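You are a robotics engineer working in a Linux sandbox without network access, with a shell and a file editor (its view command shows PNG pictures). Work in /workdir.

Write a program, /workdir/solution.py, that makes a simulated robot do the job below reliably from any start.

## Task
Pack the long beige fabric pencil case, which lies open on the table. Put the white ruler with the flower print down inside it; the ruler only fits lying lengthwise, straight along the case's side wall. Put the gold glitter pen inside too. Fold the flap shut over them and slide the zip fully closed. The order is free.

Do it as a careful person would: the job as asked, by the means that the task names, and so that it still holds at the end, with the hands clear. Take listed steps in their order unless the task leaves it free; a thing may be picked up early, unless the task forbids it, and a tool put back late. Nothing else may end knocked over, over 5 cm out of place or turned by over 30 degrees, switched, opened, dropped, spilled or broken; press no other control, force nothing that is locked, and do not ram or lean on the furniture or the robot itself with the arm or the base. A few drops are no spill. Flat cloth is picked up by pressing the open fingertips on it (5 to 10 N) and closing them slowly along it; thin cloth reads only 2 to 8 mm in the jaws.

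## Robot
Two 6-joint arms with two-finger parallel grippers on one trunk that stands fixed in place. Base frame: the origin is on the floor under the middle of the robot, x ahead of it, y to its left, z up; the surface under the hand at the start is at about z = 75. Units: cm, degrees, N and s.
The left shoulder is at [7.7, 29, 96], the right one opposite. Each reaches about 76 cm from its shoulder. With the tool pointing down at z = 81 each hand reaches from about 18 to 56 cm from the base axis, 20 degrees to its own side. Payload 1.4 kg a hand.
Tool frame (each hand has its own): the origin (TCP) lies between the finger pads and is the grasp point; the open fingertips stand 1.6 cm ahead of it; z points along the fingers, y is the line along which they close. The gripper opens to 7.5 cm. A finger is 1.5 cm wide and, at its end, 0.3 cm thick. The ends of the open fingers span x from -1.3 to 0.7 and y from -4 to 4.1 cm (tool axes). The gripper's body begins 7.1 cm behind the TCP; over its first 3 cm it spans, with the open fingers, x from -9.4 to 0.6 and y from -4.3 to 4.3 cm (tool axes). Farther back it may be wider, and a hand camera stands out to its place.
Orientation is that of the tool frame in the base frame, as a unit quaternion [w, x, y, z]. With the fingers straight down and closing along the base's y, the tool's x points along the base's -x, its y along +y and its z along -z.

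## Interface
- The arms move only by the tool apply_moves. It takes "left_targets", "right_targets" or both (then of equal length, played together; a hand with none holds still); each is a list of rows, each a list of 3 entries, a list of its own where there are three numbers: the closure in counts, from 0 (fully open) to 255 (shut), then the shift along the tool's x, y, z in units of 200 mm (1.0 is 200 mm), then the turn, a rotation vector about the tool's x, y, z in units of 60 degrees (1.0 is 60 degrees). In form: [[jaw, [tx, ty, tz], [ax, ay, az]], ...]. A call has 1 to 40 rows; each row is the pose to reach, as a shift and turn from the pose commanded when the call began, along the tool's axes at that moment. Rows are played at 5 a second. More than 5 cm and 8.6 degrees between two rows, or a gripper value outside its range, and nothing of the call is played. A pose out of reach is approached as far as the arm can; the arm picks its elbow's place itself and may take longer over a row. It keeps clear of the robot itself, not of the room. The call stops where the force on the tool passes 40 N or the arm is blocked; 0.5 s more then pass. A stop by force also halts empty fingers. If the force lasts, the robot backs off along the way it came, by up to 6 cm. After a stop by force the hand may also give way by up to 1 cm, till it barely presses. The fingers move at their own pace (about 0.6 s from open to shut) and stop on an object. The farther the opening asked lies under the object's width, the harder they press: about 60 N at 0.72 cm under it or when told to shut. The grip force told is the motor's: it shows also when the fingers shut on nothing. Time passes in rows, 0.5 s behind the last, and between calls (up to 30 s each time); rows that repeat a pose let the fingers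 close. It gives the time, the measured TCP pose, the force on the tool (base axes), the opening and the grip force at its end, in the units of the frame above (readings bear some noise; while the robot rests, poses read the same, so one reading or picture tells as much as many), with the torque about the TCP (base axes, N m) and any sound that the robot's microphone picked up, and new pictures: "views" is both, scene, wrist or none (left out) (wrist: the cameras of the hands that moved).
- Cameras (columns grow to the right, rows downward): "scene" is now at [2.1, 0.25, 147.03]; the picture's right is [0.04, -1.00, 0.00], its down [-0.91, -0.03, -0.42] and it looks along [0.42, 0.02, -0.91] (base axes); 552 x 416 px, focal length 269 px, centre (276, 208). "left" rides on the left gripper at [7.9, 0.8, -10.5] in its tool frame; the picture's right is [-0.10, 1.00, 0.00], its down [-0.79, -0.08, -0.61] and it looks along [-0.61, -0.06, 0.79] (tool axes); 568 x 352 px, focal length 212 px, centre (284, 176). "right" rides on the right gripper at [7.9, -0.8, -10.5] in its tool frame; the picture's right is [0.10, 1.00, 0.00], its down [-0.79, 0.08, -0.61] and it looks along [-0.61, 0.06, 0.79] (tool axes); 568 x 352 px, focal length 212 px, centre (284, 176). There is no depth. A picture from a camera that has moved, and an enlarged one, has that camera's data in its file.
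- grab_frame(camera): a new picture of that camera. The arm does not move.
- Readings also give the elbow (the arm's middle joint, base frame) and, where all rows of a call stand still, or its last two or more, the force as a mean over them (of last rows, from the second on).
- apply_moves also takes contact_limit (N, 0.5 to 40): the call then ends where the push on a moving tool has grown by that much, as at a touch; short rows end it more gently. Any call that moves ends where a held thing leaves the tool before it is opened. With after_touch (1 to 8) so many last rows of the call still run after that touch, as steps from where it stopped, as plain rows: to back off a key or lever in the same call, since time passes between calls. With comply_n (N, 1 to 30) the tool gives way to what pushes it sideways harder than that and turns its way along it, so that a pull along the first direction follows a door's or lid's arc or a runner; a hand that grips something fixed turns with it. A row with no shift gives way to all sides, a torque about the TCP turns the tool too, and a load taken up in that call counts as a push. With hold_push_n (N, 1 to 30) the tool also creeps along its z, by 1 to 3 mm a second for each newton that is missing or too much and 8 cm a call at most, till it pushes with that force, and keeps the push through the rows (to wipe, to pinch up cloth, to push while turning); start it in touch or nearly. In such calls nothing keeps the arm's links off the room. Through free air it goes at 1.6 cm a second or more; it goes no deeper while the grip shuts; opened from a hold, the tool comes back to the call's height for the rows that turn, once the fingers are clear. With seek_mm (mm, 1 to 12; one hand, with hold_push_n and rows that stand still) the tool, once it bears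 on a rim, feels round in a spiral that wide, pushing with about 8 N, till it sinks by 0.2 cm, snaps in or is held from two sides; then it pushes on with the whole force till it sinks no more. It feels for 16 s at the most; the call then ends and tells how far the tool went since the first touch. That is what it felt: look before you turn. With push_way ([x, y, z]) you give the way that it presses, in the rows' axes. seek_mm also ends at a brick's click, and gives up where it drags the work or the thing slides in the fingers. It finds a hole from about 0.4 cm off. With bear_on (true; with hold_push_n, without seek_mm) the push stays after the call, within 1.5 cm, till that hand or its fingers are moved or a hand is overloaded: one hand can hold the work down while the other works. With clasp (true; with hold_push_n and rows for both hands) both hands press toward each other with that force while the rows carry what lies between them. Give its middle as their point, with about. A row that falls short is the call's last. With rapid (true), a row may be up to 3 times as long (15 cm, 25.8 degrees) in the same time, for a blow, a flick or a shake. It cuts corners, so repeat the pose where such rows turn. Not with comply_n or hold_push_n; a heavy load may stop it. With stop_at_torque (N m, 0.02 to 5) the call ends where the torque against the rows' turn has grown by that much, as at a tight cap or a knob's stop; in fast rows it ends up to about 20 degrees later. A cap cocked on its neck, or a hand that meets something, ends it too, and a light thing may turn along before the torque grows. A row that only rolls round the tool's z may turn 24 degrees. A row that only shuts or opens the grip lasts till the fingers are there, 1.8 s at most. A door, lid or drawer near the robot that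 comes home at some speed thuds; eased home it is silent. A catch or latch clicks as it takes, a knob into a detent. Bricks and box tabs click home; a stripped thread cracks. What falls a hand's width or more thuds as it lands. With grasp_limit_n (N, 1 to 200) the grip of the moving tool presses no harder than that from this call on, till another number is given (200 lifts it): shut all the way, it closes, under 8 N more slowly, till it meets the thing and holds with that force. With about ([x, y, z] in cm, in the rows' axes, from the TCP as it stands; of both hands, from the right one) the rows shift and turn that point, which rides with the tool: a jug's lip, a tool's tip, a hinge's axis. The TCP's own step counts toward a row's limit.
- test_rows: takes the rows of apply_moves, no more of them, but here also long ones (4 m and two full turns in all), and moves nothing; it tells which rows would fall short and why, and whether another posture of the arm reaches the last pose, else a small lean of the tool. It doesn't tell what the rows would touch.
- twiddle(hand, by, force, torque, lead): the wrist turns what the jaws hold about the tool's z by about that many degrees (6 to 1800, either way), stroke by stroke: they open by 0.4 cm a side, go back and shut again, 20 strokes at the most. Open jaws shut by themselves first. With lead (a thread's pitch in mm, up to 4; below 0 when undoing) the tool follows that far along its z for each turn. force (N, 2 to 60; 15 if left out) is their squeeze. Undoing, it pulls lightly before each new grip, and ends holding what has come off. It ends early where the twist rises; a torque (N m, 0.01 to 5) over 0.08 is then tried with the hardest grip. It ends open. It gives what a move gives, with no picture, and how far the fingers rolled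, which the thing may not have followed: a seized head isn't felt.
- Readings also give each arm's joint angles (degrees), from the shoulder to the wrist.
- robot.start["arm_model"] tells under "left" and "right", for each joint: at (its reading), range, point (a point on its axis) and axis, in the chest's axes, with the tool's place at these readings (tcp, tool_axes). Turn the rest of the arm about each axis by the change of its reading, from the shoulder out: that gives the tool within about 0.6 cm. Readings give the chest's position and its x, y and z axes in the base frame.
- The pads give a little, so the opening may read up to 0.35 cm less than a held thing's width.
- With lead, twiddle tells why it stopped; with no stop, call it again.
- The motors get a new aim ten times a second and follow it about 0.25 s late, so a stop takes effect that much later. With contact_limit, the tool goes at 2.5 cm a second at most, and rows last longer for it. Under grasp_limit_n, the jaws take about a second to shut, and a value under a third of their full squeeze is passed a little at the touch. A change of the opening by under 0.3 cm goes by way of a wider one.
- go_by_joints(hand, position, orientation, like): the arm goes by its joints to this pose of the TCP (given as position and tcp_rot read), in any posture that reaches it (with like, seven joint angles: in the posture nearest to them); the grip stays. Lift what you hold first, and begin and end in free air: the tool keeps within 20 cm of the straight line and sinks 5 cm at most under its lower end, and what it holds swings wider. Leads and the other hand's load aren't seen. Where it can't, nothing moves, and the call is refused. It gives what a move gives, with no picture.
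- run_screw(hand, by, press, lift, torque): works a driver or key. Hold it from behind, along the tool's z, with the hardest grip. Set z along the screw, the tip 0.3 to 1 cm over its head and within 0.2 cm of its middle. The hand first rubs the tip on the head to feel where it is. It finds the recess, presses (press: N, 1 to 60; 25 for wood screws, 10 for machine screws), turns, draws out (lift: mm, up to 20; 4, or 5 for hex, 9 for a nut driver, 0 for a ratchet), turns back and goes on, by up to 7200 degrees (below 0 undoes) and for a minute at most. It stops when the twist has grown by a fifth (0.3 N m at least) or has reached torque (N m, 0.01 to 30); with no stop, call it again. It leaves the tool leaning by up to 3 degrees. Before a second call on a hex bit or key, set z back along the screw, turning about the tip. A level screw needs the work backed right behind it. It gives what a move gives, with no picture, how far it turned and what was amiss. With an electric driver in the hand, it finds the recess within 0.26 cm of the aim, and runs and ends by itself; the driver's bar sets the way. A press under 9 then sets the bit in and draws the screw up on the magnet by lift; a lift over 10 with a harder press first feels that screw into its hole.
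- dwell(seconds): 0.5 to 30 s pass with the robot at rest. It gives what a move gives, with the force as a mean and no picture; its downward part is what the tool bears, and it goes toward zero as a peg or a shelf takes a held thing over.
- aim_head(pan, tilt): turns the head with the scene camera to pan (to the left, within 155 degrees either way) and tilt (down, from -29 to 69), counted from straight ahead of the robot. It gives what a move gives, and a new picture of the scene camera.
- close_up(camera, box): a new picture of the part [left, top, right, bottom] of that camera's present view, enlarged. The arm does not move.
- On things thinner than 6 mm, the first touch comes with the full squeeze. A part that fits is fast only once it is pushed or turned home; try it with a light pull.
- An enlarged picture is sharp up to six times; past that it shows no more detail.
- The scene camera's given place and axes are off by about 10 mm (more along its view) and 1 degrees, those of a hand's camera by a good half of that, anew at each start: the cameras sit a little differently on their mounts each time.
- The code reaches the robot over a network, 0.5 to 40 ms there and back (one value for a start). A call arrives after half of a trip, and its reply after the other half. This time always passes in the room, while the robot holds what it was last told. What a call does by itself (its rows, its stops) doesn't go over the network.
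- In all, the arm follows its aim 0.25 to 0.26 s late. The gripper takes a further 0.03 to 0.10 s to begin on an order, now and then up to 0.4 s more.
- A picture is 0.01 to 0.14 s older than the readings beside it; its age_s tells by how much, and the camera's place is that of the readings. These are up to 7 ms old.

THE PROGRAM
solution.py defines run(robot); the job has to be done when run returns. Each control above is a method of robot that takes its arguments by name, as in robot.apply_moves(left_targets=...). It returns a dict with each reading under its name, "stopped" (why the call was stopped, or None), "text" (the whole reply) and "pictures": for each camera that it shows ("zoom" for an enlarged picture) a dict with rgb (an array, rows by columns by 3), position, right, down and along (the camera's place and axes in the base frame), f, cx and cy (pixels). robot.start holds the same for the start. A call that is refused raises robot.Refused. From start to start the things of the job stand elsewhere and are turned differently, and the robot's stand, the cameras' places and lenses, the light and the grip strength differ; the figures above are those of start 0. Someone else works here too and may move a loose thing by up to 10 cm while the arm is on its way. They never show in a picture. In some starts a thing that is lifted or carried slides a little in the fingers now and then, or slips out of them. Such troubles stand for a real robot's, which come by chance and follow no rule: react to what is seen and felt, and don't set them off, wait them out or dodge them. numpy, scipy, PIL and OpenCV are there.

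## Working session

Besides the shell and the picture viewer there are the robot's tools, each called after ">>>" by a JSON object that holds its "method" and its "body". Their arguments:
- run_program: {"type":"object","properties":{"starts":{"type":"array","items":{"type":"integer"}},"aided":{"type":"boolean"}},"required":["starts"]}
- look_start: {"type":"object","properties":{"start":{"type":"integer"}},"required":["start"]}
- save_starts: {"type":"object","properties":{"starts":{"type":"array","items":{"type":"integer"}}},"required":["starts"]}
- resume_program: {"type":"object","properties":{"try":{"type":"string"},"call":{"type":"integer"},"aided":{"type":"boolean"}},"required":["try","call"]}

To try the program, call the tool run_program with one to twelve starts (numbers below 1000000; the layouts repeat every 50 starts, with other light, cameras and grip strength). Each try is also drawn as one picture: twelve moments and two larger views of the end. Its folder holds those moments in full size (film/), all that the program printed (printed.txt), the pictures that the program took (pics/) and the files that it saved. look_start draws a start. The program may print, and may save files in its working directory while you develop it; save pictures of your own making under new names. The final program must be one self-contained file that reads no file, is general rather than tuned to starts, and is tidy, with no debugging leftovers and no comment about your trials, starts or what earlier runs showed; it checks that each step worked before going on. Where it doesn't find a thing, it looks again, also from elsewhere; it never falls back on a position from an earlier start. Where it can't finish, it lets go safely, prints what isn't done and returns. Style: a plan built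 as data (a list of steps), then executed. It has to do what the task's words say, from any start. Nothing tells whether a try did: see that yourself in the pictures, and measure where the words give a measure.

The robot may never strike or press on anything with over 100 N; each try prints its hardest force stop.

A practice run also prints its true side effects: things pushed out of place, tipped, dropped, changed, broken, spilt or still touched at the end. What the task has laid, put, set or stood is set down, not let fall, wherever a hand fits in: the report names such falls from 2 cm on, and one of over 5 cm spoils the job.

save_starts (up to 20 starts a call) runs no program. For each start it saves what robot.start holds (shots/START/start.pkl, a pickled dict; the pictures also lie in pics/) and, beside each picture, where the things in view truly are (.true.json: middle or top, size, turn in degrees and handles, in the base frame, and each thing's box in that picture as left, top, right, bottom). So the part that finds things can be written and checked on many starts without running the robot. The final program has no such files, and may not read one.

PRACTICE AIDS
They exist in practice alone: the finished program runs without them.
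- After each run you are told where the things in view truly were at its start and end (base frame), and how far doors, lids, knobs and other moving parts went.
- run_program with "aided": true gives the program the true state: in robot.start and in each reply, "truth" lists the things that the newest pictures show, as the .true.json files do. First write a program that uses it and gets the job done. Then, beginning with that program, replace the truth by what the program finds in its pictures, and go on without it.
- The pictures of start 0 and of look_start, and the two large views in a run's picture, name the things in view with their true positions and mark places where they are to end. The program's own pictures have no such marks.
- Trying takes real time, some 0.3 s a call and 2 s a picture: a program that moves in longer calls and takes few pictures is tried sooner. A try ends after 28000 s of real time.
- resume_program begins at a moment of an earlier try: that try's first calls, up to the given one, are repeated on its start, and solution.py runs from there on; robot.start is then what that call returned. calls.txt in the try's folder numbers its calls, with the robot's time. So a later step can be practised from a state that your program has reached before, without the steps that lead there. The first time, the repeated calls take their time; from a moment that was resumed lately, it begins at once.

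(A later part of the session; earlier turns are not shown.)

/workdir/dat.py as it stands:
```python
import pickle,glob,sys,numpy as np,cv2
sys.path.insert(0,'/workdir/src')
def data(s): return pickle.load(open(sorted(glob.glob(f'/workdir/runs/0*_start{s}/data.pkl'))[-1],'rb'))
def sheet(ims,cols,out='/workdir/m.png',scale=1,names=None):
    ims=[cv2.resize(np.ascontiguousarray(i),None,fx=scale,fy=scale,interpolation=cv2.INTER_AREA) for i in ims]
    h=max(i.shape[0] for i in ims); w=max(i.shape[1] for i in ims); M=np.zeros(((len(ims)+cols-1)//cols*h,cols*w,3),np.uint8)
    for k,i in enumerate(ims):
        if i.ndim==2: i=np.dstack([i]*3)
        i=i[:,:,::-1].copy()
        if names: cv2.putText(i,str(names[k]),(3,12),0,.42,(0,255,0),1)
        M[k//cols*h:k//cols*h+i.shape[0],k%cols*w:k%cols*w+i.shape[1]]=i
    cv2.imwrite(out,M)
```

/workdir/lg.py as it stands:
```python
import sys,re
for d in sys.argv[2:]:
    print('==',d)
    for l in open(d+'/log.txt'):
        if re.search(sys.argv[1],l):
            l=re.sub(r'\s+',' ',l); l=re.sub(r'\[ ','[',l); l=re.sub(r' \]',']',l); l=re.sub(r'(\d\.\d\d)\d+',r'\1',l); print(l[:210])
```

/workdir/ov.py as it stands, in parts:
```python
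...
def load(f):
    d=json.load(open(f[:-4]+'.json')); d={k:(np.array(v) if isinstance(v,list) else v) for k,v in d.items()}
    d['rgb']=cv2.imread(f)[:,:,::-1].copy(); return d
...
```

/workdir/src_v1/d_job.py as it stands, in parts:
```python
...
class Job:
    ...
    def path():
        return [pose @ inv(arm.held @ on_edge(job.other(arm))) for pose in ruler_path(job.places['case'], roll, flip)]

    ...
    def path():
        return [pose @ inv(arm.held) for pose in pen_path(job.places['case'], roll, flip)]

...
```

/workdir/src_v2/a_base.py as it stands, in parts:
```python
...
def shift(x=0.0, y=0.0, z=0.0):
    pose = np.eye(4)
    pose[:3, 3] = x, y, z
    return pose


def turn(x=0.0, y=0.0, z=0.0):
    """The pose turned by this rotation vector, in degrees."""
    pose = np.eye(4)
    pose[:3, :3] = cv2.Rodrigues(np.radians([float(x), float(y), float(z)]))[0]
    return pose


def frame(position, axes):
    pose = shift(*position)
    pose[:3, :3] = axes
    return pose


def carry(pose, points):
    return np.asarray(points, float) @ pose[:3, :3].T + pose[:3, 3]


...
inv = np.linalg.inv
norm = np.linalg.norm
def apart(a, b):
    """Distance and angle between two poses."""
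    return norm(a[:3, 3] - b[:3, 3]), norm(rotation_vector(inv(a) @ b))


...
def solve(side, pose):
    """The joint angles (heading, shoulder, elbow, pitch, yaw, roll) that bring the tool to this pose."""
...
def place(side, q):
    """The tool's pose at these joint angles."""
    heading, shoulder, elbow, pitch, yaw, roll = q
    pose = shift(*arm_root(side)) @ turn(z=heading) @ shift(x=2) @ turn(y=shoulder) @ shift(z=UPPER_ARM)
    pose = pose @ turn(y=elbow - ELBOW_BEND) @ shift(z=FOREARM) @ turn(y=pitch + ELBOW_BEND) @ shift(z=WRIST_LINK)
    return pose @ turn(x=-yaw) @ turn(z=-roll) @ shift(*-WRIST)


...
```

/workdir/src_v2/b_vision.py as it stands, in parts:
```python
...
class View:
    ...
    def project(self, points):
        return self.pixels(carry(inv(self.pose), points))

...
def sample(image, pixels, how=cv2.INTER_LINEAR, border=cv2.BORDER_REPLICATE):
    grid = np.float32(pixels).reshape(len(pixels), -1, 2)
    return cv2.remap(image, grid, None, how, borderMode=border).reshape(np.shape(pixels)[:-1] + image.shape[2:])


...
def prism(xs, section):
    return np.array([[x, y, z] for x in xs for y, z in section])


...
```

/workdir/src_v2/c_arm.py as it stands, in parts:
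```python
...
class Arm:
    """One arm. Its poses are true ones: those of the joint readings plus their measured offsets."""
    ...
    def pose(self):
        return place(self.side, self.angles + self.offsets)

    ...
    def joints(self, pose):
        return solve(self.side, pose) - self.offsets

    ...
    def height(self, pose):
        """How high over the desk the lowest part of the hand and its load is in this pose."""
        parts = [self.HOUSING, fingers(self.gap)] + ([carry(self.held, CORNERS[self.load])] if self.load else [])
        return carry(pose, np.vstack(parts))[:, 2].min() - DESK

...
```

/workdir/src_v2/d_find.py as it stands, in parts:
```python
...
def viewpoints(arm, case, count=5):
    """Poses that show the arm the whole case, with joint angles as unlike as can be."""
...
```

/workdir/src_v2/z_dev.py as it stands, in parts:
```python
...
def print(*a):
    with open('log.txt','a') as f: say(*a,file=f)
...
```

```bash
cd /workdir && python lg.py '.' runs/025_start141 | sed 's/ l gap/ g/; s/ r gap/ g/' | cut -c1-200 | head -42; sed -n 1,22p runs/025_start141/calls.txt | cut -c1-150
```

```text
== runs/025_start141
survey case [1.73] 
survey ruler [1.86] 
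survey pen [1.63, 1.58, 1.47] 
mount 0.99 
 >> stopped in row 11 (right hand): the force on the tool passed its limit at 40 N (the readings are from after the stop); the commanded pose is now the measured one [] 
Trying to measure the arms against the case: the right arm stopped short: stopped in row 11 (right hand): the force on the tool passed its limit at 40 N (the readings are from after the stop); the com
 ruler at [37.5 15.3 75.1] in case [-10.3 -17.5 0.1] z[0. 0.2] yaw -34 tilt 0 
 pen at [45.6 -11.4 75.6] in case [16.4 -9.4 0.6] z[0. 1.2] yaw -65 tilt 0 
 >> stopped in row 5 (right hand): the force on the tool passed its limit at 40 N (the readings are from after the stop); the commanded pose is now the measured one [] 
survey case [1.74] 
survey ruler [1.86] 
survey pen [1.64, 1.57, 1.47] 
mount 0.99 
mount 0.97 
calibration [-1. -0.1 0.3 -1. -0.9 1. -2. 0.9 1.7 2.7 -0.6 -1.2 2.2 -1.5 -2.5] q [0.98 0.93 1. 0.62 1. 0.95 0.93 0.97 0.99 0.99] res [0.6 0.4 0.3 0.6 0.7 0.9 2.3 9.9 1. 2.] 
calibration [-0.7 -0.2 0.4 -1.1 -0.8 0.9 -2.3 1.9 0. 3.9 0.3 -1. 2. -1.3 -2.4] q [0.99 0.93 1. 0.89 1. 0.96 0.93 0.57 1. 1.] res [0.6 0.5 0.3 0.9 0.4 2.4 0.8 0.1 0.7 1.9] 
station 4.56 left [179. -0. 16.] 
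overview 10.84 
 sight case l q 1.00 change [-0.08 -0.01 0.12] [-0.24 0.25 -0.41] err [-0.75 0.04 -0.12] 
flap False 0.39 
 sight case l q 0.97 change [0.21 0.08 0.16] [0.02 -0.68 0.33] err [-0.93 -0.03 -0.26] 
 [146s] squeezed g 4.73 miss [0.02 0.11 -0.08] | case [-0.85 -0.03 -0.28] 1 t0 flap 1.4 zip 16.0 
 [160s] pressed g 0.00 miss [-0.06 -0.15 0.57] | case [-0.85 -0.03 -0.28] 1 t0 flap 1.4 zip 16.0 
overview 6.92 
 sight case l q 0.88 change [-0.21 -0.05 0.03] [-0.62 0.05 -0.24] err [-0.64 0. -0.3] 
flap False 0.94 
Trying to fold the flap shut: the flap is not shut 
 ruler at [37.5 15.3 75.1] in case [-10.4 -17.5 0.1] z[0. 0.2] yaw -34 tilt 0 
 pen at [45.6 -11.4 75.6] in case [16.3 -9.4 0.6] z[0. 1.2] yaw -65 tilt 0 
survey case [1.71] 
survey ruler [1.86] 
survey pen [1.62, 1.57, 1.46] 
station 2.0 left [2. 160. 11.] 
overview 10.96 
 sight case l q 0.94 change [-0.22 0.05 0.12] [-0.03 0.23 -2.47] err [-0.56 -0.01 -0.12] 
flap True 0.96 
 sight case l q 0.99 change [0.04 0.02 0.01] [-0.05 -0.02 0.28] err [-0.58 -0.02 -0.13] 
 [201s] squeezed g 4.93 miss [0.08 -0.13 0.09] | case [-0.58 -0.12 -0.13] 1 t0 flap 1.3 zip 16.0 
 [213s] pressed g 0.00 miss [0.13 -0.22 0.74] | case [-0.58 -0.12 -0.13] 1 t0 flap -0.0 zip 16.0 
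overview 12.34 
 sight case l q 0.85 change [0.03 -0.1 0.13] [-0.71 -0.06 -0.58] err [-0.61 -0.05 -0.27] 
1 3.4 s apply_moves
2 6.8 s apply_moves
3 8.0 s aim_head
4 9.0 s close_up
5 9.7 s close_up
6 10.4 s close_up
7 10.5 s close_up
8 10.7 s close_up
9 17.5 s apply_moves
10 17.5 s grab_frame
11 22.3 s apply_moves
12 22.4 s grab_frame
13 27.4 s apply_moves
14 27.5 s grab_frame
15 30.2 s apply_moves
16 30.3 s grab_frame
17 33.0 s apply_moves
18 33.1 s grab_frame
19 37.3 s apply_moves
20 42.0 s apply_moves
21 42.0 s grab_frame
22 44.9 s apply_moves
```

View /workdir/runs/025_start141/film.png

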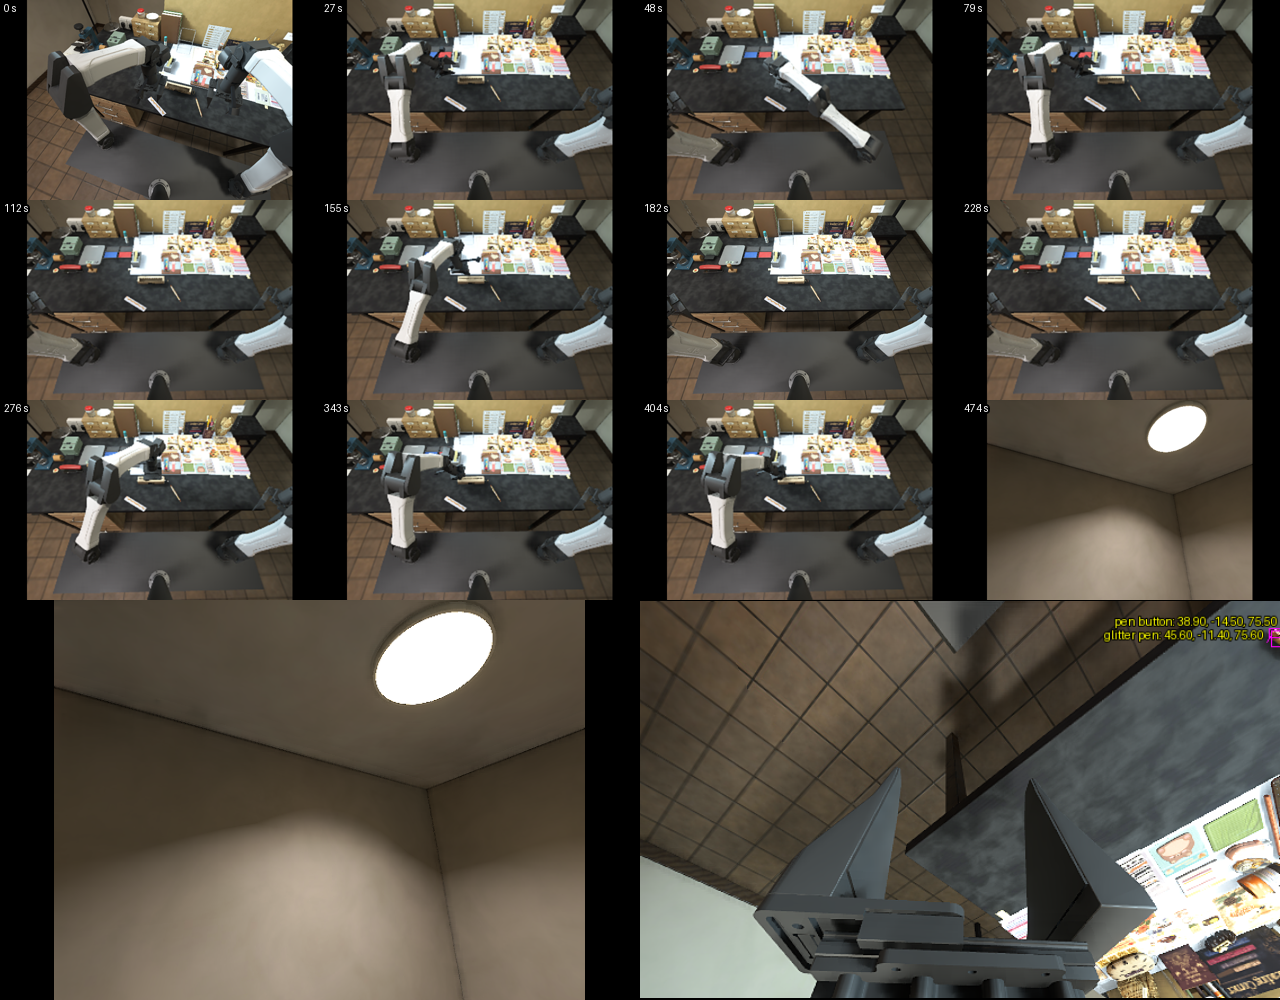

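```bash
cd /workdir && ls runs/025_start141/film runs/025_start141/pics | head -40; sed -n 22,34p runs/025_start141/calls.txt | cut -c1-200; cat > t10.py <<'EOF'
import sys; sys.path.insert(0,'src')
import pickle,numpy as np
from d_find import *
np.set_printoptions(precision=1,suppress=True,linewidth=170)
class R: start=pickle.load(open('shots/41/start.pkl','rb'))
arm=Arm(R,'right'); case=shift(55+1.5,5+2,75)@turn(z=-90+2.5)
for p in viewpoints(arm,case): print(p[:3,3],p[:3,2].round(2),arm.joints(p),round(arm.height(p),1))
EOF
python t10.py
```

```text
runs/025_start141/film:
00_0s.png
01_27s.png
02_48s.png
03_79s.png
04_112s.png
05_155s.png
06_182s.png
07_228s.png
08_276s.png
09_343s.png
10_404s.png
11_474s.png

runs/025_start141/pics:
000_left.json
000_left.png
000_right.json
000_right.png
000_scene.json
000_scene.png
004_scene.json
004_scene.png
005_zoom.json
005_zoom.png
006_zoom.json
006_zoom.png
007_zoom.json
007_zoom.png
008_zoom.json
008_zoom.png
009_zoom.json
009_zoom.png
012_left.json
012_left.png
014_left.json
014_left.png
017_left.json
017_left.png
019_left.json
22 44.9 s apply_moves
23 44.9 s grab_frame
24 47.7 s apply_moves
25 47.7 s test_rows
26 48.8 s dwell
27 49.8 s dwell
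28 50.6 s apply_moves
29 51.7 s apply_moves
30 53.2 s apply_moves
31 54.0 s apply_moves
32 58.1 s apply_moves
33 59.2 s aim_head
34 59.7 s close_up
[46.8  6.1 88.3] [ 0.5  0.2 -0.8] [ 39.   35.1  89.8  22.2  -6.8 -97. ] 9.7
[49.   3.  89.1] [ 0.3  0.3 -0.9] [ 33.6  55.9  43.7  59.6   4.1 -34.4] 11.4
[46.2  8.  87.8] [ 0.7 -0.2 -0.7] [ 58.9  66.3  43.8  56.5 -45.9  66.9] 9.7
[54.2 -0.1 89.7] [ 0.3  0.3 -0.9] [35.2 53.2 49.  56.9  3.5 84.1] 11.7
[47.3  5.2 88.5] [ 0.7  0.  -0.7] [ 54.4  42.6  88.2  19.  -35.1 105.3] 10.8
```

View /workdir/runs/025_start141/film/02_48s.png

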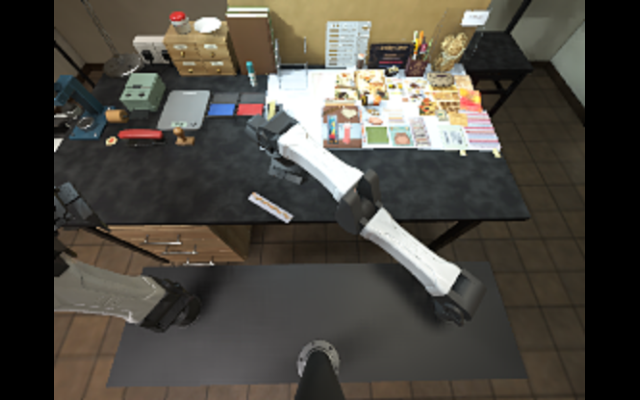

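```bash
cd /workdir && cat runs/025_start141/printed.txt | cut -c1-300; ls runs/025_start141/pics | sed -n 26,44p | tr '\n' ' '; python - <<'EOF'
import json,glob
for f in sorted(glob.glob('/workdir/runs/025_start141/pics/0[23]*_right.json'))[:4]: 
    j=json.load(open(f)); print(f[-14:],j['position'],j['along'])
EOF
```

```text
[37|48] calibrate: the right arm stopped short: stopped in row 11 (right hand): the force on the tool passed its limit 
[167|112] fold_flap: the flap is not shut
[216|181] fold_flap: the flap is not shut
019_left.png 022_left.json 022_left.png 026_right.json 026_right.png 028_right.json 028_right.png 040_scene.json 040_scene.png 041_zoom.json 041_zoom.png 042_zoom.json 042_zoom.png 043_zoom.json 043_zoom.png 044_zoom.json 044_zoom.png 045_zoom.json 045_zoom.png 026_right.json [36.84, 9.27, 96.38] [0.7352, -0.3032, -0.6062]
028_right.json [38.34, -1.04, 96.82] [0.7905, 0.2398, -0.5636]
```

```bash
cd /workdir && cat >> t10.py <<'EOF'
def path(arm,here,pose):
    q0, q1 = solve(arm.side, here), solve(arm.side, pose)
    count = int(max(apart(here, pose)[0] / 3.5, abs(q1 - q0).max() / 6)) + 1
    out=[]
    for t in np.linspace(0, 1, count + 1)[1:-1]:
        on_way = frame(here[:3, 3] + t * (pose[:3, 3] - here[:3, 3]), place(arm.side, q0 + t * (q1 - q0))[:3, :3])
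        out.append(shift(z=(1 - t) * arm.height(here) + t * arm.height(pose) - arm.height(on_way)) @ on_way)
    return out
V=viewpoints(arm,case)
for a,b in zip(V,V[1:]): print(np.array([arm.joints(p)[2] for p in path(arm,a,b)]))
EOF
python t10.py | tail -4; cat t8.py
```

```text
[86.6 83.2 79.7 76.  72.1 68.  63.8 59.3 54.6 49.4]
[40.  36.5 33.1 27.3 14.3 13.8 13.8 13.8 13.8 13.8 13.8 13.8 13.8 27.1 33.6 38.9]
[44.2 44.7 45.5 46.1 46.6 47.3 47.9 48.4]
[57.5 64.7 70.8 76.2 80.8 84.8]
import sys; sys.path.insert(0,'/workdir'); import numpy as np, time
exec(open('/workdir/solution.py').read())
from laytab import LAY
import pickle
start=pickle.load(open('shots/0/start.pkl','rb'))
class R: pass
r=R(); r.start=start
out=[]
def print(*a): out.append(' '.join(str(x) for x in a))
class Done(Exception): pass
def pick(job,arm,name,flip,along,pitch):
    if out[-1].startswith('relay'):
        arm.load=name; arm.held=inv(hand(along,0,0,pitch)); return
    raise Done
for a in ('travel','line','press','grip','park'): setattr(Arm,a,lambda *a,**k:None)
clutter=lambda *a:0
for k,L in enumerate(LAY):
    job=Job(r); job.places={n:shift(x,y,75)@turn(z=w) for n,(x,y,w) in zip(('ruler','case','pen'),L)}; out.clear(); t=time.time()
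    for f in (pack_ruler,pack_pen):
        try: f(job)
        except Done: pass
        except Trouble as e: out.append('!! '+str(e))
        for a in job.arms: a.load=None
        if f is pack_ruler: job.loose.remove('ruler')
    keep=[o for o in out if 'relay' in o or '!!' in o]+[o.split('room')[1] for o in out if 'room' in o]; out.clear(); out+=keep
    def show(st): 
        R_=st.stance[:3,:3]; out.append(f"{st.rating:.0f} {st.arm.side[0]} pitch {np.degrees(np.arcsin(-R_[2,0]/np.hypot(R_[1,1],1e-9) if 0 else np.clip(-R_[2,0],-1,1))):.0f} lean {np.degrees(np.arcsin(R_[2,1])):.0f}")
        try:
            st.arm.aim_jaws=lambda *a:1/0
            inspect_case(job,st.arm)
        except ZeroDivisionError: out[-1]=out[-1][:12]
        except Trouble: out.append('!!!')
    show(Station(job,[(0, -1, 1.2), (0, -1, 7)]))
    left=16
    while left>0:
        for until in (-1.5, 5, 8):
            ends = np.linspace(SLIDER_END - left, SLIDER_END - until, 3)
            st = Station(job, [(x, 0, 2.5) for x in ends] + [(x, 0, 7) for x in ends[::2]])
            if st.rating>-np.inf: break
        out.append(f'u{until}'); show(st)
        if until>=left: out.append('!!!'); break
        left=until
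    n=[len({tuple(p.ravel()) for p in viewpoints(a,job.places['case'])}) for a in job.arms]
    import re
    s=' | '.join(out); s=re.sub(r'(\d+\.\d)\d+',r'\1',s).replace('np.float64','').replace('  ',' ').replace('station','st').replace(' plan','').replace('meeting','m').replace('left','L').replace('right','R')
    say(k,f'{time.time()-t:.1f}s',s,n if min(n)<5 else '')
```

```bash
cd /workdir && cat > t11.py <<'EOF'
from dat import *
from b_vision import *
def load():
    D=[]
    for s in (153,159,152,113,114,141,127,131):
        for e in data(s): D.append(dict(e,start=s))
    return D
def rect(e,close=True,z=4.3,cell=0.04,Y=1.6,X=10.4):
    c_=e['close'][0] if close else e
    g=np.mgrid[-Y:Y:cell,-X:X:cell]; P=np.dstack([g[1],-g[0],np.full(g[0].shape,z)])
    c=carry(inv(e['cam'])@e['pose'],P); u=c[...,:2]/c[...,2:]*c_['f']+c_['centre']
    return sample(c_['rgb'],u,border=cv2.BORDER_CONSTANT)
if __name__=='__main__':
    D=load(); print(len(D))
    sel=D[:60:1]
    sel=[e for e in D if e['start'] in map(int,sys.argv[1:])]
    sheet([rect(e) for e in sel],3,names=[f"{e['start']} s{e['side_angle']:.0f} a{e['along']:.0f} x{8.55-e['zip']:.1f}" for e in sel],scale=1)
EOF
python t11.py 159 152 113 127
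```

```text
65
```

View /workdir/m.png

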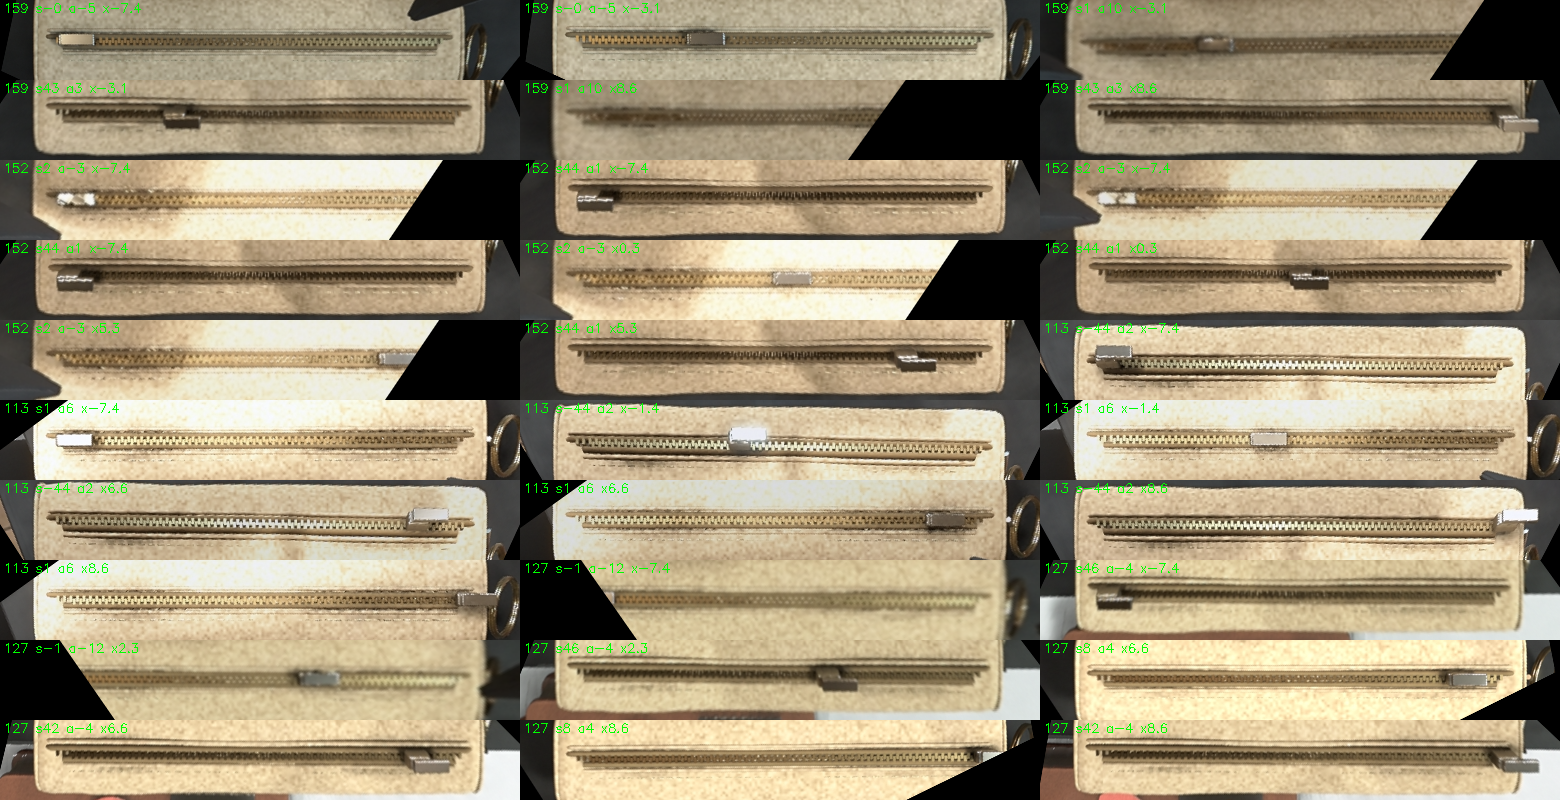

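```bash
cd /workdir && cat > t12.py <<'EOF'
from t11 import *
def find_slider(view, case):
    xs, cell = np.arange(-8.9, 8.9, 0.05), 0.05
    points = prism(xs, [(0, z) for z in np.arange(4.35, 5.4, 0.1)]).reshape(len(xs), -1, 3)
    colours = np.log(sample(view.soft, view.project(carry(case, points))) + 12)
    colours = gaussian_filter(colours[:, :6] - colours[:, -3:].mean(1, keepdims=True), (2, 0, 0))
    odd = np.minimum(norm(colours - np.median(colours, 0), axis=2), 0.6).mean(1)
    middles = np.arange(-7.7, 8.9, 0.05)
    inside = abs(xs - middles[:, None]) < 0.72
    scores = inside @ (odd - 0.5 * np.sort(odd)[-10])
    k=scores.argmax()
    far=abs(xs-middles[k])>1.3
    return middles[k], odd[inside[k]].mean(), (inside@odd/29)[abs(middles-middles[k])>1.8].max()
for e in load():
    if abs(e['side_angle'])<25: continue
    c=e['close'][0]
    class V(View):
        def __init__(s): s.pose=e['cam']; s.f=c['f']; s.centre=c['centre']; s.soft=cv2.GaussianBlur(np.float32(c['rgb']),(0,0),.7)
    x,a,b=find_slider(V(),e['pose'])
    print(e['start'],round(e['side_angle']),f"{8.55-e['zip']:.2f} err {x-8.55+e['zip']:.2f} {a:.2f} {b:.2f}",end=' | ')
EOF
python t12.py | tr '|' '\n' | paste - -
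```

```text
153 -43 -7.45 err 0.35 0.57 0.28 	 153 -42 -7.22 err 0.37 0.50 0.36 
 153 -42 -6.79 err 0.39 0.51 0.35 	 153 -42 -6.82 err 0.32 0.57 0.31 
 159 43 -3.08 err 11.88 0.55 0.41 	 159 43 8.55 err 0.25 0.56 0.25 
 152 44 -7.45 err 16.10 0.52 0.40 	 152 44 -7.45 err 16.10 0.53 0.42 
 152 44 0.26 err 8.39 0.53 0.42 	 152 44 5.31 err 3.34 0.53 0.44 
 113 -44 -7.45 err 0.30 0.52 0.36 	 113 -44 -1.37 err 10.17 0.55 0.36 
 113 -44 6.55 err 2.30 0.52 0.34 	 113 -44 8.55 err 0.10 0.56 0.19 
 114 -43 -7.45 err 0.25 0.51 0.49 	 114 -43 1.10 err 0.05 0.47 0.35 
 114 -43 2.94 err 0.01 0.54 0.43 	 114 -43 8.55 err -0.20 0.43 0.13 
 141 -42 -7.45 err 16.30 0.57 0.39 	 141 -42 -7.21 err 15.96 0.56 0.32 
 141 -42 -6.95 err 15.70 0.55 0.33 	 141 -42 8.55 err -0.05 0.45 0.17 
 127 46 -7.45 err -0.25 0.46 0.34 	 127 46 2.28 err 0.07 0.46 0.43 
 127 42 6.61 err -0.21 0.47 0.29 	 127 42 8.55 err -0.40 0.44 0.22 
 131 -43 -7.45 err 0.00 0.46 0.27 	 131 43 -7.45 err 16.25 0.55 0.39 
 131 -43 -4.56 err 0.11 0.33 0.29 	 131 43 -4.56 err 13.21 0.53 0.35 
 131 -43 -0.86 err -0.44 0.32 0.31 	 131 43 -0.86 err 9.56 0.54 0.31 
 131 -41 -0.86 err 0.16 0.43 0.35 	 
```

```bash
cd /workdir && cat > t12.py <<'EOF'
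from t11 import *
from scipy.ndimage import median_filter
def find_slider(view, case):
    eye = carry(inv(case), view.pose[:3, 3])
    xs = np.arange(-8.7, 8.7, 0.05)
    rows = -eye[1] / (eye[2] - 4) * np.arange(0.3, 1.45, 0.1)
    points = prism(xs, [(y, 4.0) for y in rows]).reshape(len(xs), -1, 3)
    raw=sample(view.soft, view.project(carry(case, points)))
    colours = np.log(raw + 12)
    colours = gaussian_filter(colours[:, :-3] - colours[:, -3:].mean(1, keepdims=True), (1.5, 0, 0))
    odd = norm(colours - median_filter(colours, (101, 1, 1), mode='reflect'), axis=2)
    prof=np.sort(np.minimum(odd,0.7),1)[:,-4:].mean(1)
    middles = np.arange(-7.7, 8.9, 0.05)
    tab = eye[0] + (xs - eye[0]) * (eye[2] - 4.65) / (eye[2] - 4)
    inside = abs(tab - middles[:, None]) < 0.72
    scores = inside @ (prof - 0.5 * np.sort(prof)[-10])
    k=scores.argmax()
    return middles[k], scores[k], scores[abs(middles-middles[k])>1.8].max(), np.vstack([raw.transpose(1,0,2),np.dstack([np.clip(odd.T*300,0,255)]*3)])
ims=[];names=[]
for e in load():
    if abs(e['side_angle'])<25: continue
    c=e['close'][0]
    class V(View):
        def __init__(s): s.pose=e['cam']; s.f=c['f']; s.centre=c['centre']; s.soft=cv2.GaussianBlur(np.float32(c['rgb']),(0,0),.7)
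    x,a,b,im=find_slider(V(),e['pose'])
    ims.append(cv2.resize(np.uint8(im),None,fx=1.4,fy=3.5,interpolation=cv2.INTER_NEAREST)); names.append(f"{e['start']} {8.55-e['zip']:.2f} err {x-8.55+e['zip']:.2f} {a:.1f} {b:.1f}")
sheet(ims,3,names=names)
print(' | '.join(names))
EOF
python t12.py
```

```text
153 -7.45 err 0.70 7.2 -0.5 | 153 -7.22 err 0.37 10.7 -0.3 | 153 -6.79 err 0.49 10.6 -0.1 | 153 -6.82 err 0.62 10.8 0.3 | 159 -3.08 err 0.03 9.8 1.6 | 159 8.55 err -0.55 3.1 0.7 | 152 -7.45 err -0.15 6.1 1.7 | 152 -7.45 err -0.10 6.2 1.5 | 152 0.26 err 0.14 10.1 0.0 | 152 5.31 err 0.04 10.5 1.1 | 113 -7.45 err 0.50 3.6 -0.1 | 113 -1.37 err 0.12 7.4 -0.5 | 113 6.55 err -0.00 4.8 0.7 | 113 8.55 err -0.40 2.7 -2.3 | 114 -7.45 err 0.55 7.3 0.2 | 114 1.10 err 0.05 10.2 0.1 | 114 2.94 err 0.01 10.8 0.0 | 114 8.55 err -0.35 4.8 -2.3 | 141 -7.45 err 0.60 8.5 -0.1 | 141 -7.21 err 0.56 7.9 -0.1 | 141 -6.95 err 0.40 8.0 -0.2 | 141 8.55 err -0.35 4.3 -4.0 | 127 -7.45 err -0.10 7.8 1.6 | 127 2.28 err -0.08 9.8 1.4 | 127 6.61 err 0.84 4.9 -0.5 | 127 8.55 err -0.65 4.7 -1.8 | 131 -7.45 err 0.05 7.7 0.2 | 131 -7.45 err -0.15 3.2 1.7 | 131 -4.56 err -0.09 6.2 0.1 | 131 -4.56 err 0.21 7.1 0.0 | 131 -0.86 err -0.59 3.6 0.4 | 131 -0.86 err 0.11 6.9 1.3 | 131 -0.86 err 0.16 7.9 -0.1
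```

View /workdir/m.png

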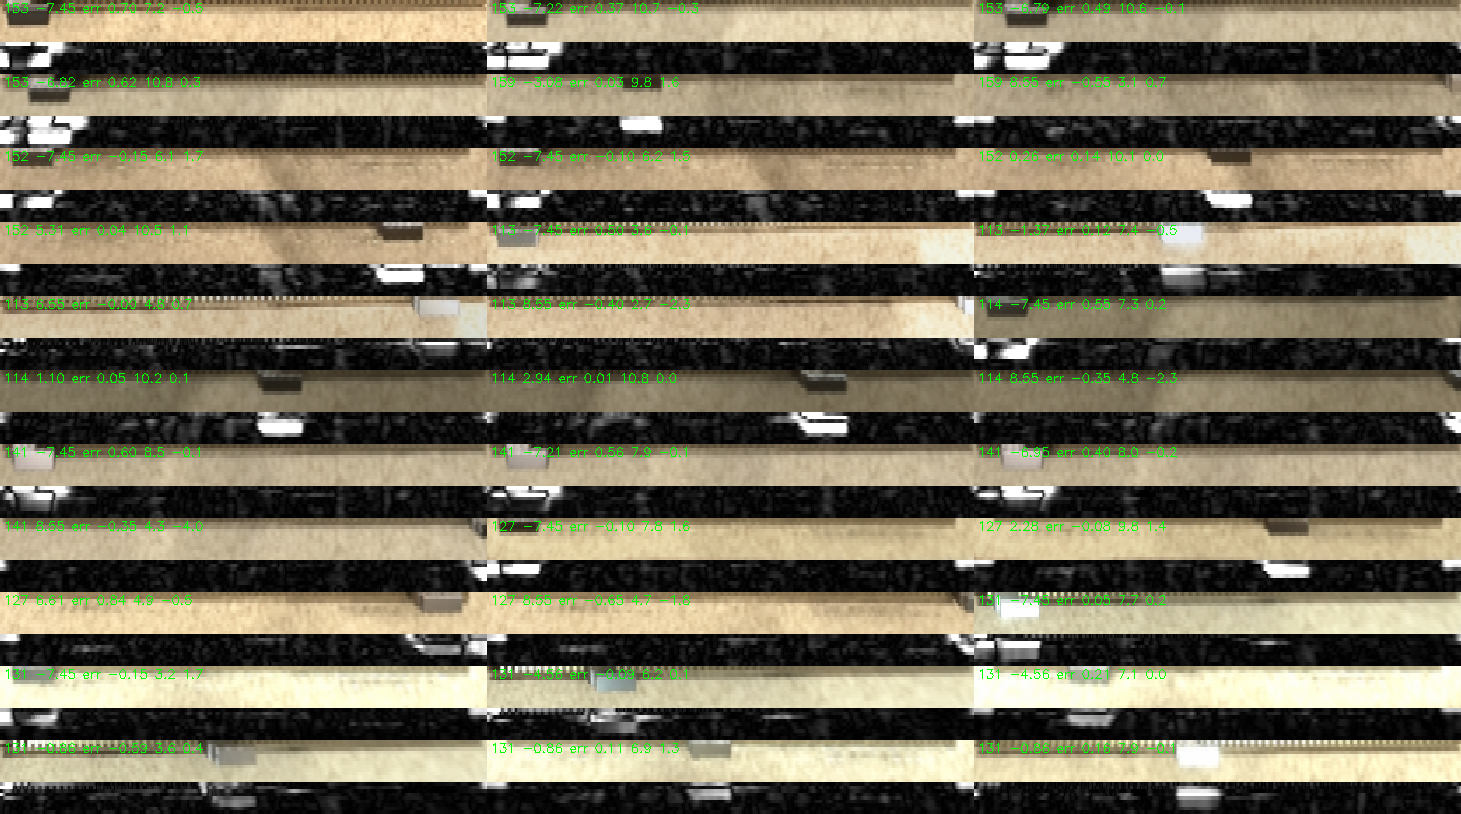

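```bash
cd /workdir && cat > t12.py <<'EOF'
from t11 import *
def find_slider(view, case, r0=0.45, XE=8.9, top=3):
    eye = carry(inv(case), view.pose[:3, 3]) - [0, 0, 4]
    xs, rows = np.arange(-XE, XE, 0.05), -eye[1] / eye[2] * np.arange(r0, 1.45, 0.1)
    points = prism(xs, [(y, 4) for y in rows]).reshape(len(xs), -1, 3)
    colours = np.log(sample(view.soft, view.project(carry(case, points))) + 12)
    colours = gaussian_filter(colours[:, :-3] - colours[:, -3:].mean(1, keepdims=True), (1.5, 0, 0))
    odd = np.sort(norm(colours - np.median(colours, 0), axis=2), axis=1)[:, -top:].mean(1)
    middles = np.arange(-7.7, 8.7, 0.05)
    covered = abs(xs + (eye[0] - xs) * 0.65 / eye[2] - middles[:, None]) < 0.72
    scores = covered @ (np.minimum(odd, 0.4) - 0.4 * min(np.sort(odd)[-8], 0.4))
    k=scores.argmax()
    return middles[k], scores[k], scores[abs(middles-middles[k])>1.8].max()
D=[e for e in load() if abs(e['side_angle'])>25]
for r0,XE,top in ((0.45,8.9,3),(0.55,8.9,2),(0.55,9.0,3),(0.35,8.9,4)):
  out=[]
  for e in D:
    c=e['close'][0]
    class V(View):
        def __init__(s): s.pose=e['cam']; s.f=c['f']; s.centre=c['centre']; s.soft=cv2.GaussianBlur(np.float32(c['rgb']),(0,0),.7)
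    x,a,b=find_slider(V(),e['pose'],r0,XE,top); out.append((8.55-e['zip'],x-8.55+e['zip'],a,b))
  o=np.array(sorted(out)); np.set_printoptions(precision=1,suppress=True,linewidth=250); print(r0,XE,top); print(o.T)
EOF
python t12.py
```

```text
0.45 8.9 3
[[ -7.4  -7.4  -7.4  -7.4  -7.4  -7.4  -7.4  -7.4  -7.4  -7.2  -7.2  -6.9  -6.8  -6.8  -4.6  -4.6  -3.1  -1.4  -0.9  -0.9  -0.9   0.3   1.1   2.3   2.9   5.3   6.6   6.6   8.6   8.6   8.6   8.6   8.6]
 [  0.2   0.2   0.2   0.2   0.2   0.3   0.4   0.4   1.7   0.3   0.4   0.7   0.6   0.5  -1.6   0.2   0.   -6.   -4.6   0.1   0.1   0.   -0.1  -0.2  -0.2  -0.2 -13.2  -0.6 -15.8  -1.   -0.8  -0.4  -0.4]
 [  7.3   7.4   7.2   7.2   7.4   7.2   7.4   7.4   7.2   7.4   7.3   7.3   7.4   7.4   7.4   7.4   7.2   7.4   7.4   7.3   7.1   7.2   7.2   7.2   7.4   7.2   7.4   7.4   6.5   6.8   3.7   4.    4.1]
 [  1.2   5.6   2.6   3.4   0.7   5.8   1.2   7.4   7.1   3.7   3.4   3.4   1.3   1.7   7.3  -0.4   2.3   7.4   7.4   6.7   0.6   2.1   2.2   2.7   3.6   2.3   7.4   5.9   6.2   3.9   2.7   0.1   0.8]]
0.55 8.9 2
[[ -7.4  -7.4  -7.4  -7.4  -7.4  -7.4  -7.4  -7.4  -7.4  -7.2  -7.2  -6.9  -6.8  -6.8  -4.6  -4.6  -3.1  -1.4  -0.9  -0.9  -0.9   0.3   1.1   2.3   2.9   5.3   6.6   6.6   8.6   8.6   8.6   8.6   8.6]
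 [  0.2   0.2   0.2   0.2   0.2   0.2   0.4   1.6   2.3   0.3   1.4   0.7   0.6   0.5  -3.1   0.2   0.   -6.   -6.8  -5.2   0.1   0.1  -0.1  -0.1  -0.2  -0.2 -13.2  -0.6 -15.7  -3.5  -1.   -0.4  -0.3]
 [  7.2   7.3   7.4   7.2   7.2   7.4   7.4   7.4   7.3   7.4   5.1   6.9   7.4   7.4   7.4   7.4   7.2   7.4   7.4   7.4   7.2   7.2   7.2   7.2   7.4   7.2   7.4   7.4   2.5   3.2   6.8   4.    4. ]
 [  0.9   1.8   7.    2.9   3.    0.1   5.9   7.    7.1   4.4   2.1   3.    1.3   3.8   7.   -0.6   2.9   7.4   7.4   7.2   1.2   2.9   0.8   1.8   2.1   2.6   7.4   5.8   2.2   2.3   4.6   0.8  -1.6]]
0.55 9.0 3
[[ -7.4  -7.4  -7.4  -7.4  -7.4  -7.4  -7.4  -7.4  -7.4  -7.2  -7.2  -6.9  -6.8  -6.8  -4.6  -4.6  -3.1  -1.4  -0.9  -0.9  -0.9   0.3   1.1   2.3   2.9   5.3   6.6   6.6   8.6   8.6   8.6   8.6   8.6]
 [  0.2   0.2   0.2   0.2   0.2   0.2   0.4   0.4   1.6   0.3   1.1   0.7   0.6   0.5  -1.6   0.2   0.   -6.   -4.6   0.1   0.2   0.1  -0.1  -0.   -0.1  -0.1 -13.2  -0.3  -3.5  -0.9  -0.4  -0.3  -0.2]
 [  7.2   7.2   7.4   7.2   7.2   7.3   6.9   7.4   7.2   7.4   4.3   5.7   7.4   7.4   7.3   7.2   7.1   7.4   7.4   7.    7.2   7.2   7.2   7.2   7.4   7.2   7.4   7.4   3.    5.7   4.4   4.3   2.1]
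 [  0.7   1.1   5.3   2.    2.3  -1.    5.5   3.3   6.8   2.1   0.8   1.3   1.3   1.5   6.6  -0.8   1.9   7.4   6.7   0.2   6.8   2.1  -0.1   1.1   0.6   1.9   7.4   5.1   2.3   3.7   0.   -2.1   1.8]]
0.35 8.9 4
[[ -7.4  -7.4  -7.4  -7.4  -7.4  -7.4  -7.4  -7.4  -7.4  -7.2  -7.2  -6.9  -6.8  -6.8  -4.6  -4.6  -3.1  -1.4  -0.9  -0.9  -0.9   0.3   1.1   2.3   2.9   5.3   6.6   6.6   8.6   8.6   8.6   8.6   8.6]
 [ -0.2   0.2   0.2   0.2   0.2   0.2   0.4   0.4   0.4   0.3   0.4   0.7   0.6   0.5  -2.2   0.2   0.   -6.   -6.2   0.1   0.1   0.   -0.   -0.2  -0.2  -0.2 -13.2  -0.6  -1.   -0.9  -0.7  -0.5  -0.4]
 [  7.2   7.3   7.4   7.2   7.3   7.4   7.4   7.4   7.4   7.4   7.3   7.4   7.4   7.4   7.4   7.4   7.2   7.4   7.4   7.3   7.    7.2   7.2   7.2   7.4   7.2   7.4   7.4   6.7   5.1   4.9   4.3   4.3]
 [  6.4   3.4   5.1   3.9   2.9   4.5   4.1   3.3   6.6   3.9   2.1   2.    1.9   2.2   7.3   1.2   4.2   7.4   7.3   7.1   2.9   3.3   2.1   3.7   4.2   3.9   7.4   5.2   3.2   4.7   3.6  -0.2   0.3]]
```

```bash
cd /workdir && cat > t12.py <<'EOF'
from t11 import *
def find_slider(view, case, r0=0.45, r1=1.0, w=0.12, lone=0.4):
    eye = carry(inv(case), view.pose[:3, 3]) - [0, 0, 4]
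    middles = np.arange(-7.8, 8.8, 0.05)

    def rise(xs):
        points = prism(xs, [(0, z) for z in np.arange(4+r0, 4+r1, 0.1)]).reshape(len(xs), -1, 3)
        points[...,1]=-eye[1]/eye[2]*(points[...,2]-4.65); points[...,2]=4.65
        colours = np.log(sample(view.soft, view.project(carry(case, points))) + 12)
        return gaussian_filter(colours, (w/0.05, 0, 0), order=(1, 0, 0)).reshape(len(xs), -1)*w/0.05*2.5

    rear, front = rise(middles - 0.72), rise(middles + 0.72)
    beyond = middles + 0.72 + (middles - eye[0]) * 0.65 / eye[2] > 8.8
    scores = np.where(beyond, lone * (rear * rear).mean(1), -(rear * front).mean(1))
    scores=np.sqrt(np.maximum(scores,0))
    k=scores.argmax()
    return middles[k], scores[k], scores[abs(middles-middles[k])>1.8].max()
D=[e for e in load() if abs(e['side_angle'])>25]
for p in ((0.45,1.0,0.12,0.4),(0.35,1.0,0.12,0.4),(0.55,1.0,0.12,0.4),(0.45,1.0,0.16,0.4)):
  out=[]
  for e in D:
    c=e['close'][0]
    class V(View):
        def __init__(s): s.pose=e['cam']; s.f=c['f']; s.centre=c['centre']; s.soft=cv2.GaussianBlur(np.float32(c['rgb']),(0,0),.7)
    x,a,b=find_slider(V(),e['pose'],*p); out.append((8.55-e['zip'],x-8.55+e['zip'],10*a,10*b))
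  o=np.array(sorted(out)); np.set_printoptions(precision=1,suppress=True,linewidth=250); print(p); print(o.T[int(p!=(0.45,1.0,0.12,0.4)):])
EOF
python t12.py
```

```text
(0.45, 1.0, 0.12, 0.4)
[[-7.4 -7.4 -7.4 -7.4 -7.4 -7.4 -7.4 -7.4 -7.4 -7.2 -7.2 -6.9 -6.8 -6.8 -4.6 -4.6 -3.1 -1.4 -0.9 -0.9 -0.9  0.3  1.1  2.3  2.9  5.3  6.6  6.6  8.6  8.6  8.6  8.6  8.6]
 [ 0.   0.2  0.2  0.2  0.2  0.2  0.2  0.2  0.3  0.3  0.2  0.2  0.2  0.2 -0.2  0.2  0.   0.1 -0.2  0.1  0.2  0.1  0.  -0.1  0.1 -0.   0.  -0.1 -0.2 -0.1 -0.   0.   0. ]
 [ 4.5  2.9  4.7  6.2  7.8  4.2  4.8  5.   3.1  6.8  3.6  4.3  7.5  7.1  2.4  1.7  5.5  2.7  1.4  2.3  2.9  5.4  6.1  4.3  4.9  5.4  1.   2.2  1.8  1.   2.1  1.   2.2]
 [ 0.9  0.6  1.6  0.8  0.8  0.5  1.   0.7  0.6  0.6  0.6  0.5  0.6  0.8  0.9  0.5  1.1  1.5  0.9  0.6  0.5  0.5  0.7  0.9  0.7  0.8  0.8  0.6  0.6  0.7  0.9  0.8  0.4]]
(0.35, 1.0, 0.12, 0.4)
[[ 0.   0.2  0.2  0.2  0.2  0.2  0.2  0.2  0.3  0.3  0.2  0.2  0.2  0.2 -0.1  0.2  0.   0.1 -0.2  0.1  0.2  0.1  0.  -0.1  0.1 -0.   0.  -0.1 -0.2 -0.2 -0.1  0.   0. ]
 [ 4.1  2.7  4.7  6.4  7.3  4.2  4.4  4.4  3.1  6.4  4.   4.4  6.9  6.9  2.1  1.6  5.5  2.9  1.6  2.   2.7  5.4  5.7  4.   5.2  5.   1.9  2.6  1.8  2.   1.5  2.1  2.7]
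 [ 1.1  0.6  1.7  1.3  0.7  1.4  1.2  0.8  1.1  0.9  0.5  0.7  0.8  0.8  1.   0.7  1.6  1.5  0.9  1.1  1.   1.2  0.7  1.4  0.9  1.2  1.4  0.9  1.   0.6  0.6  0.4  0.9]]
(0.55, 1.0, 0.12, 0.4)
[[  0.    0.1   0.2   0.2   0.2   0.2   0.2   0.2   0.3   0.3   0.2   0.2   0.2   0.2  -0.1   0.2   0.1   0.2  -0.2   0.1   0.2   0.1   0.   -0.    0.1   0.  -14.2  -0.1  -0.2  -0.2  -0.    0.    0.1]
 [  4.1   2.5   4.6   5.1   8.3   3.1   4.5   4.8   2.6   7.1   1.5   2.4   7.7   7.3   2.3   1.6   4.5   1.9   1.6   2.2   2.6   4.7   6.7   4.    5.    5.1   0.7   2.4   0.8   1.9   2.3   2.4   0.8]
 [  0.9   0.5   0.5   1.4   0.8   0.4   1.1   0.7   0.4   0.7   0.5   0.4   0.7   0.7   0.8   0.6   0.8   1.4   0.9   0.6   0.5   0.5   0.8   0.7   0.7   0.9   0.7   0.5   0.7   0.6   1.    0.5   0.6]]
(0.45, 1.0, 0.16, 0.4)
[[ 0.   0.2  0.2  0.2  0.2  0.2  0.2  0.2  0.3  0.3  0.2  0.2  0.2  0.2 -0.2  0.2  0.   0.1 -0.2  0.1  0.2  0.1  0.  -0.1  0.1 -0.   0.  -0.1 -0.2 -0.1 -0.1 -0.  -0. ]
 [ 4.7  2.9  6.8  7.8  4.1  5.   5.   5.2  3.3  7.2  3.6  4.4  7.8  7.4  2.5  1.8  5.9  3.   1.4  2.4  3.   5.7  6.5  4.7  5.4  5.9  1.1  2.3  1.9  2.5  1.   1.   2.4]
 [ 0.9  0.5  0.7  0.7  0.5  1.2  1.1  0.7  0.6  0.7  0.6  0.6  0.7  0.8  0.9  0.5  1.1  1.5  1.   0.5  0.5  0.6  0.8  0.9  0.8  0.9  0.8  1.2  0.6  1.1  0.7  0.7  0.5]]
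```

```bash
cd /workdir && python lg.py 'sight case|flap [TF]|Trying' runs/024_start109 | head -9; cat runs/02[45]*/log.txt | grep 'sight case' | awk '{print $5}' | sort | uniq -c | head -22 | tr '\n' ' '; python - <<'EOF'
import sys; sys.path.insert(0,'/workdir')
from dat import *
sheet([cv2.imread(f'/workdir/runs/024_start109/{n}')[:,:,::-1] for n in ('v10_case.jpg','v11_case.jpg')]+[cv2.imread(f'/workdir/runs/025_start141/{n}')[:,:,::-1] for n in ('v02_case.jpg','v05_case.jpg')],2)
EOF
```

```text
== runs/024_start109
 sight case r q 0.95 change [0.11 -0.11 -0.17] [0.13 -0.24 0.38] err [-0.65 0.98 0.17] 
 sight case r q 0.97 change [0.01 -0.23 -0.01] [0.11 -0.02 -2.67] err [-0.93 1.24 0.17] 
 sight case l q 0.97 change [-0.28 0.44 0.27] [-0.33 -0.26 -0.39] err [-0.66 0.87 -0.09] 
flap False 0.65 
 sight case l q 0.47 change [1.31 0.46 0.05] [0.01 -0.05 -0.25] err [-1.98 0.41 -0.15] 
Trying to fold the flap shut: the case is not where it was 
 sight case l q 0.91 change [0.02 -0.02 0.19] [-0.28 -0.4 -1.1] err [-0.62 0.83 -0.18] 
flap False 0.62 
      1 0.47       1 0.54       1 0.69       1 0.80       1 0.81       5 0.82       2 0.84       1 0.85       1 0.86       2 0.88       7 0.89       5 0.90       3 0.91       2 0.92      10 0.93       5 0.94       9 0.95       5 0.96      23 0.97      20 0.98      45 0.99      81 1.00 
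```

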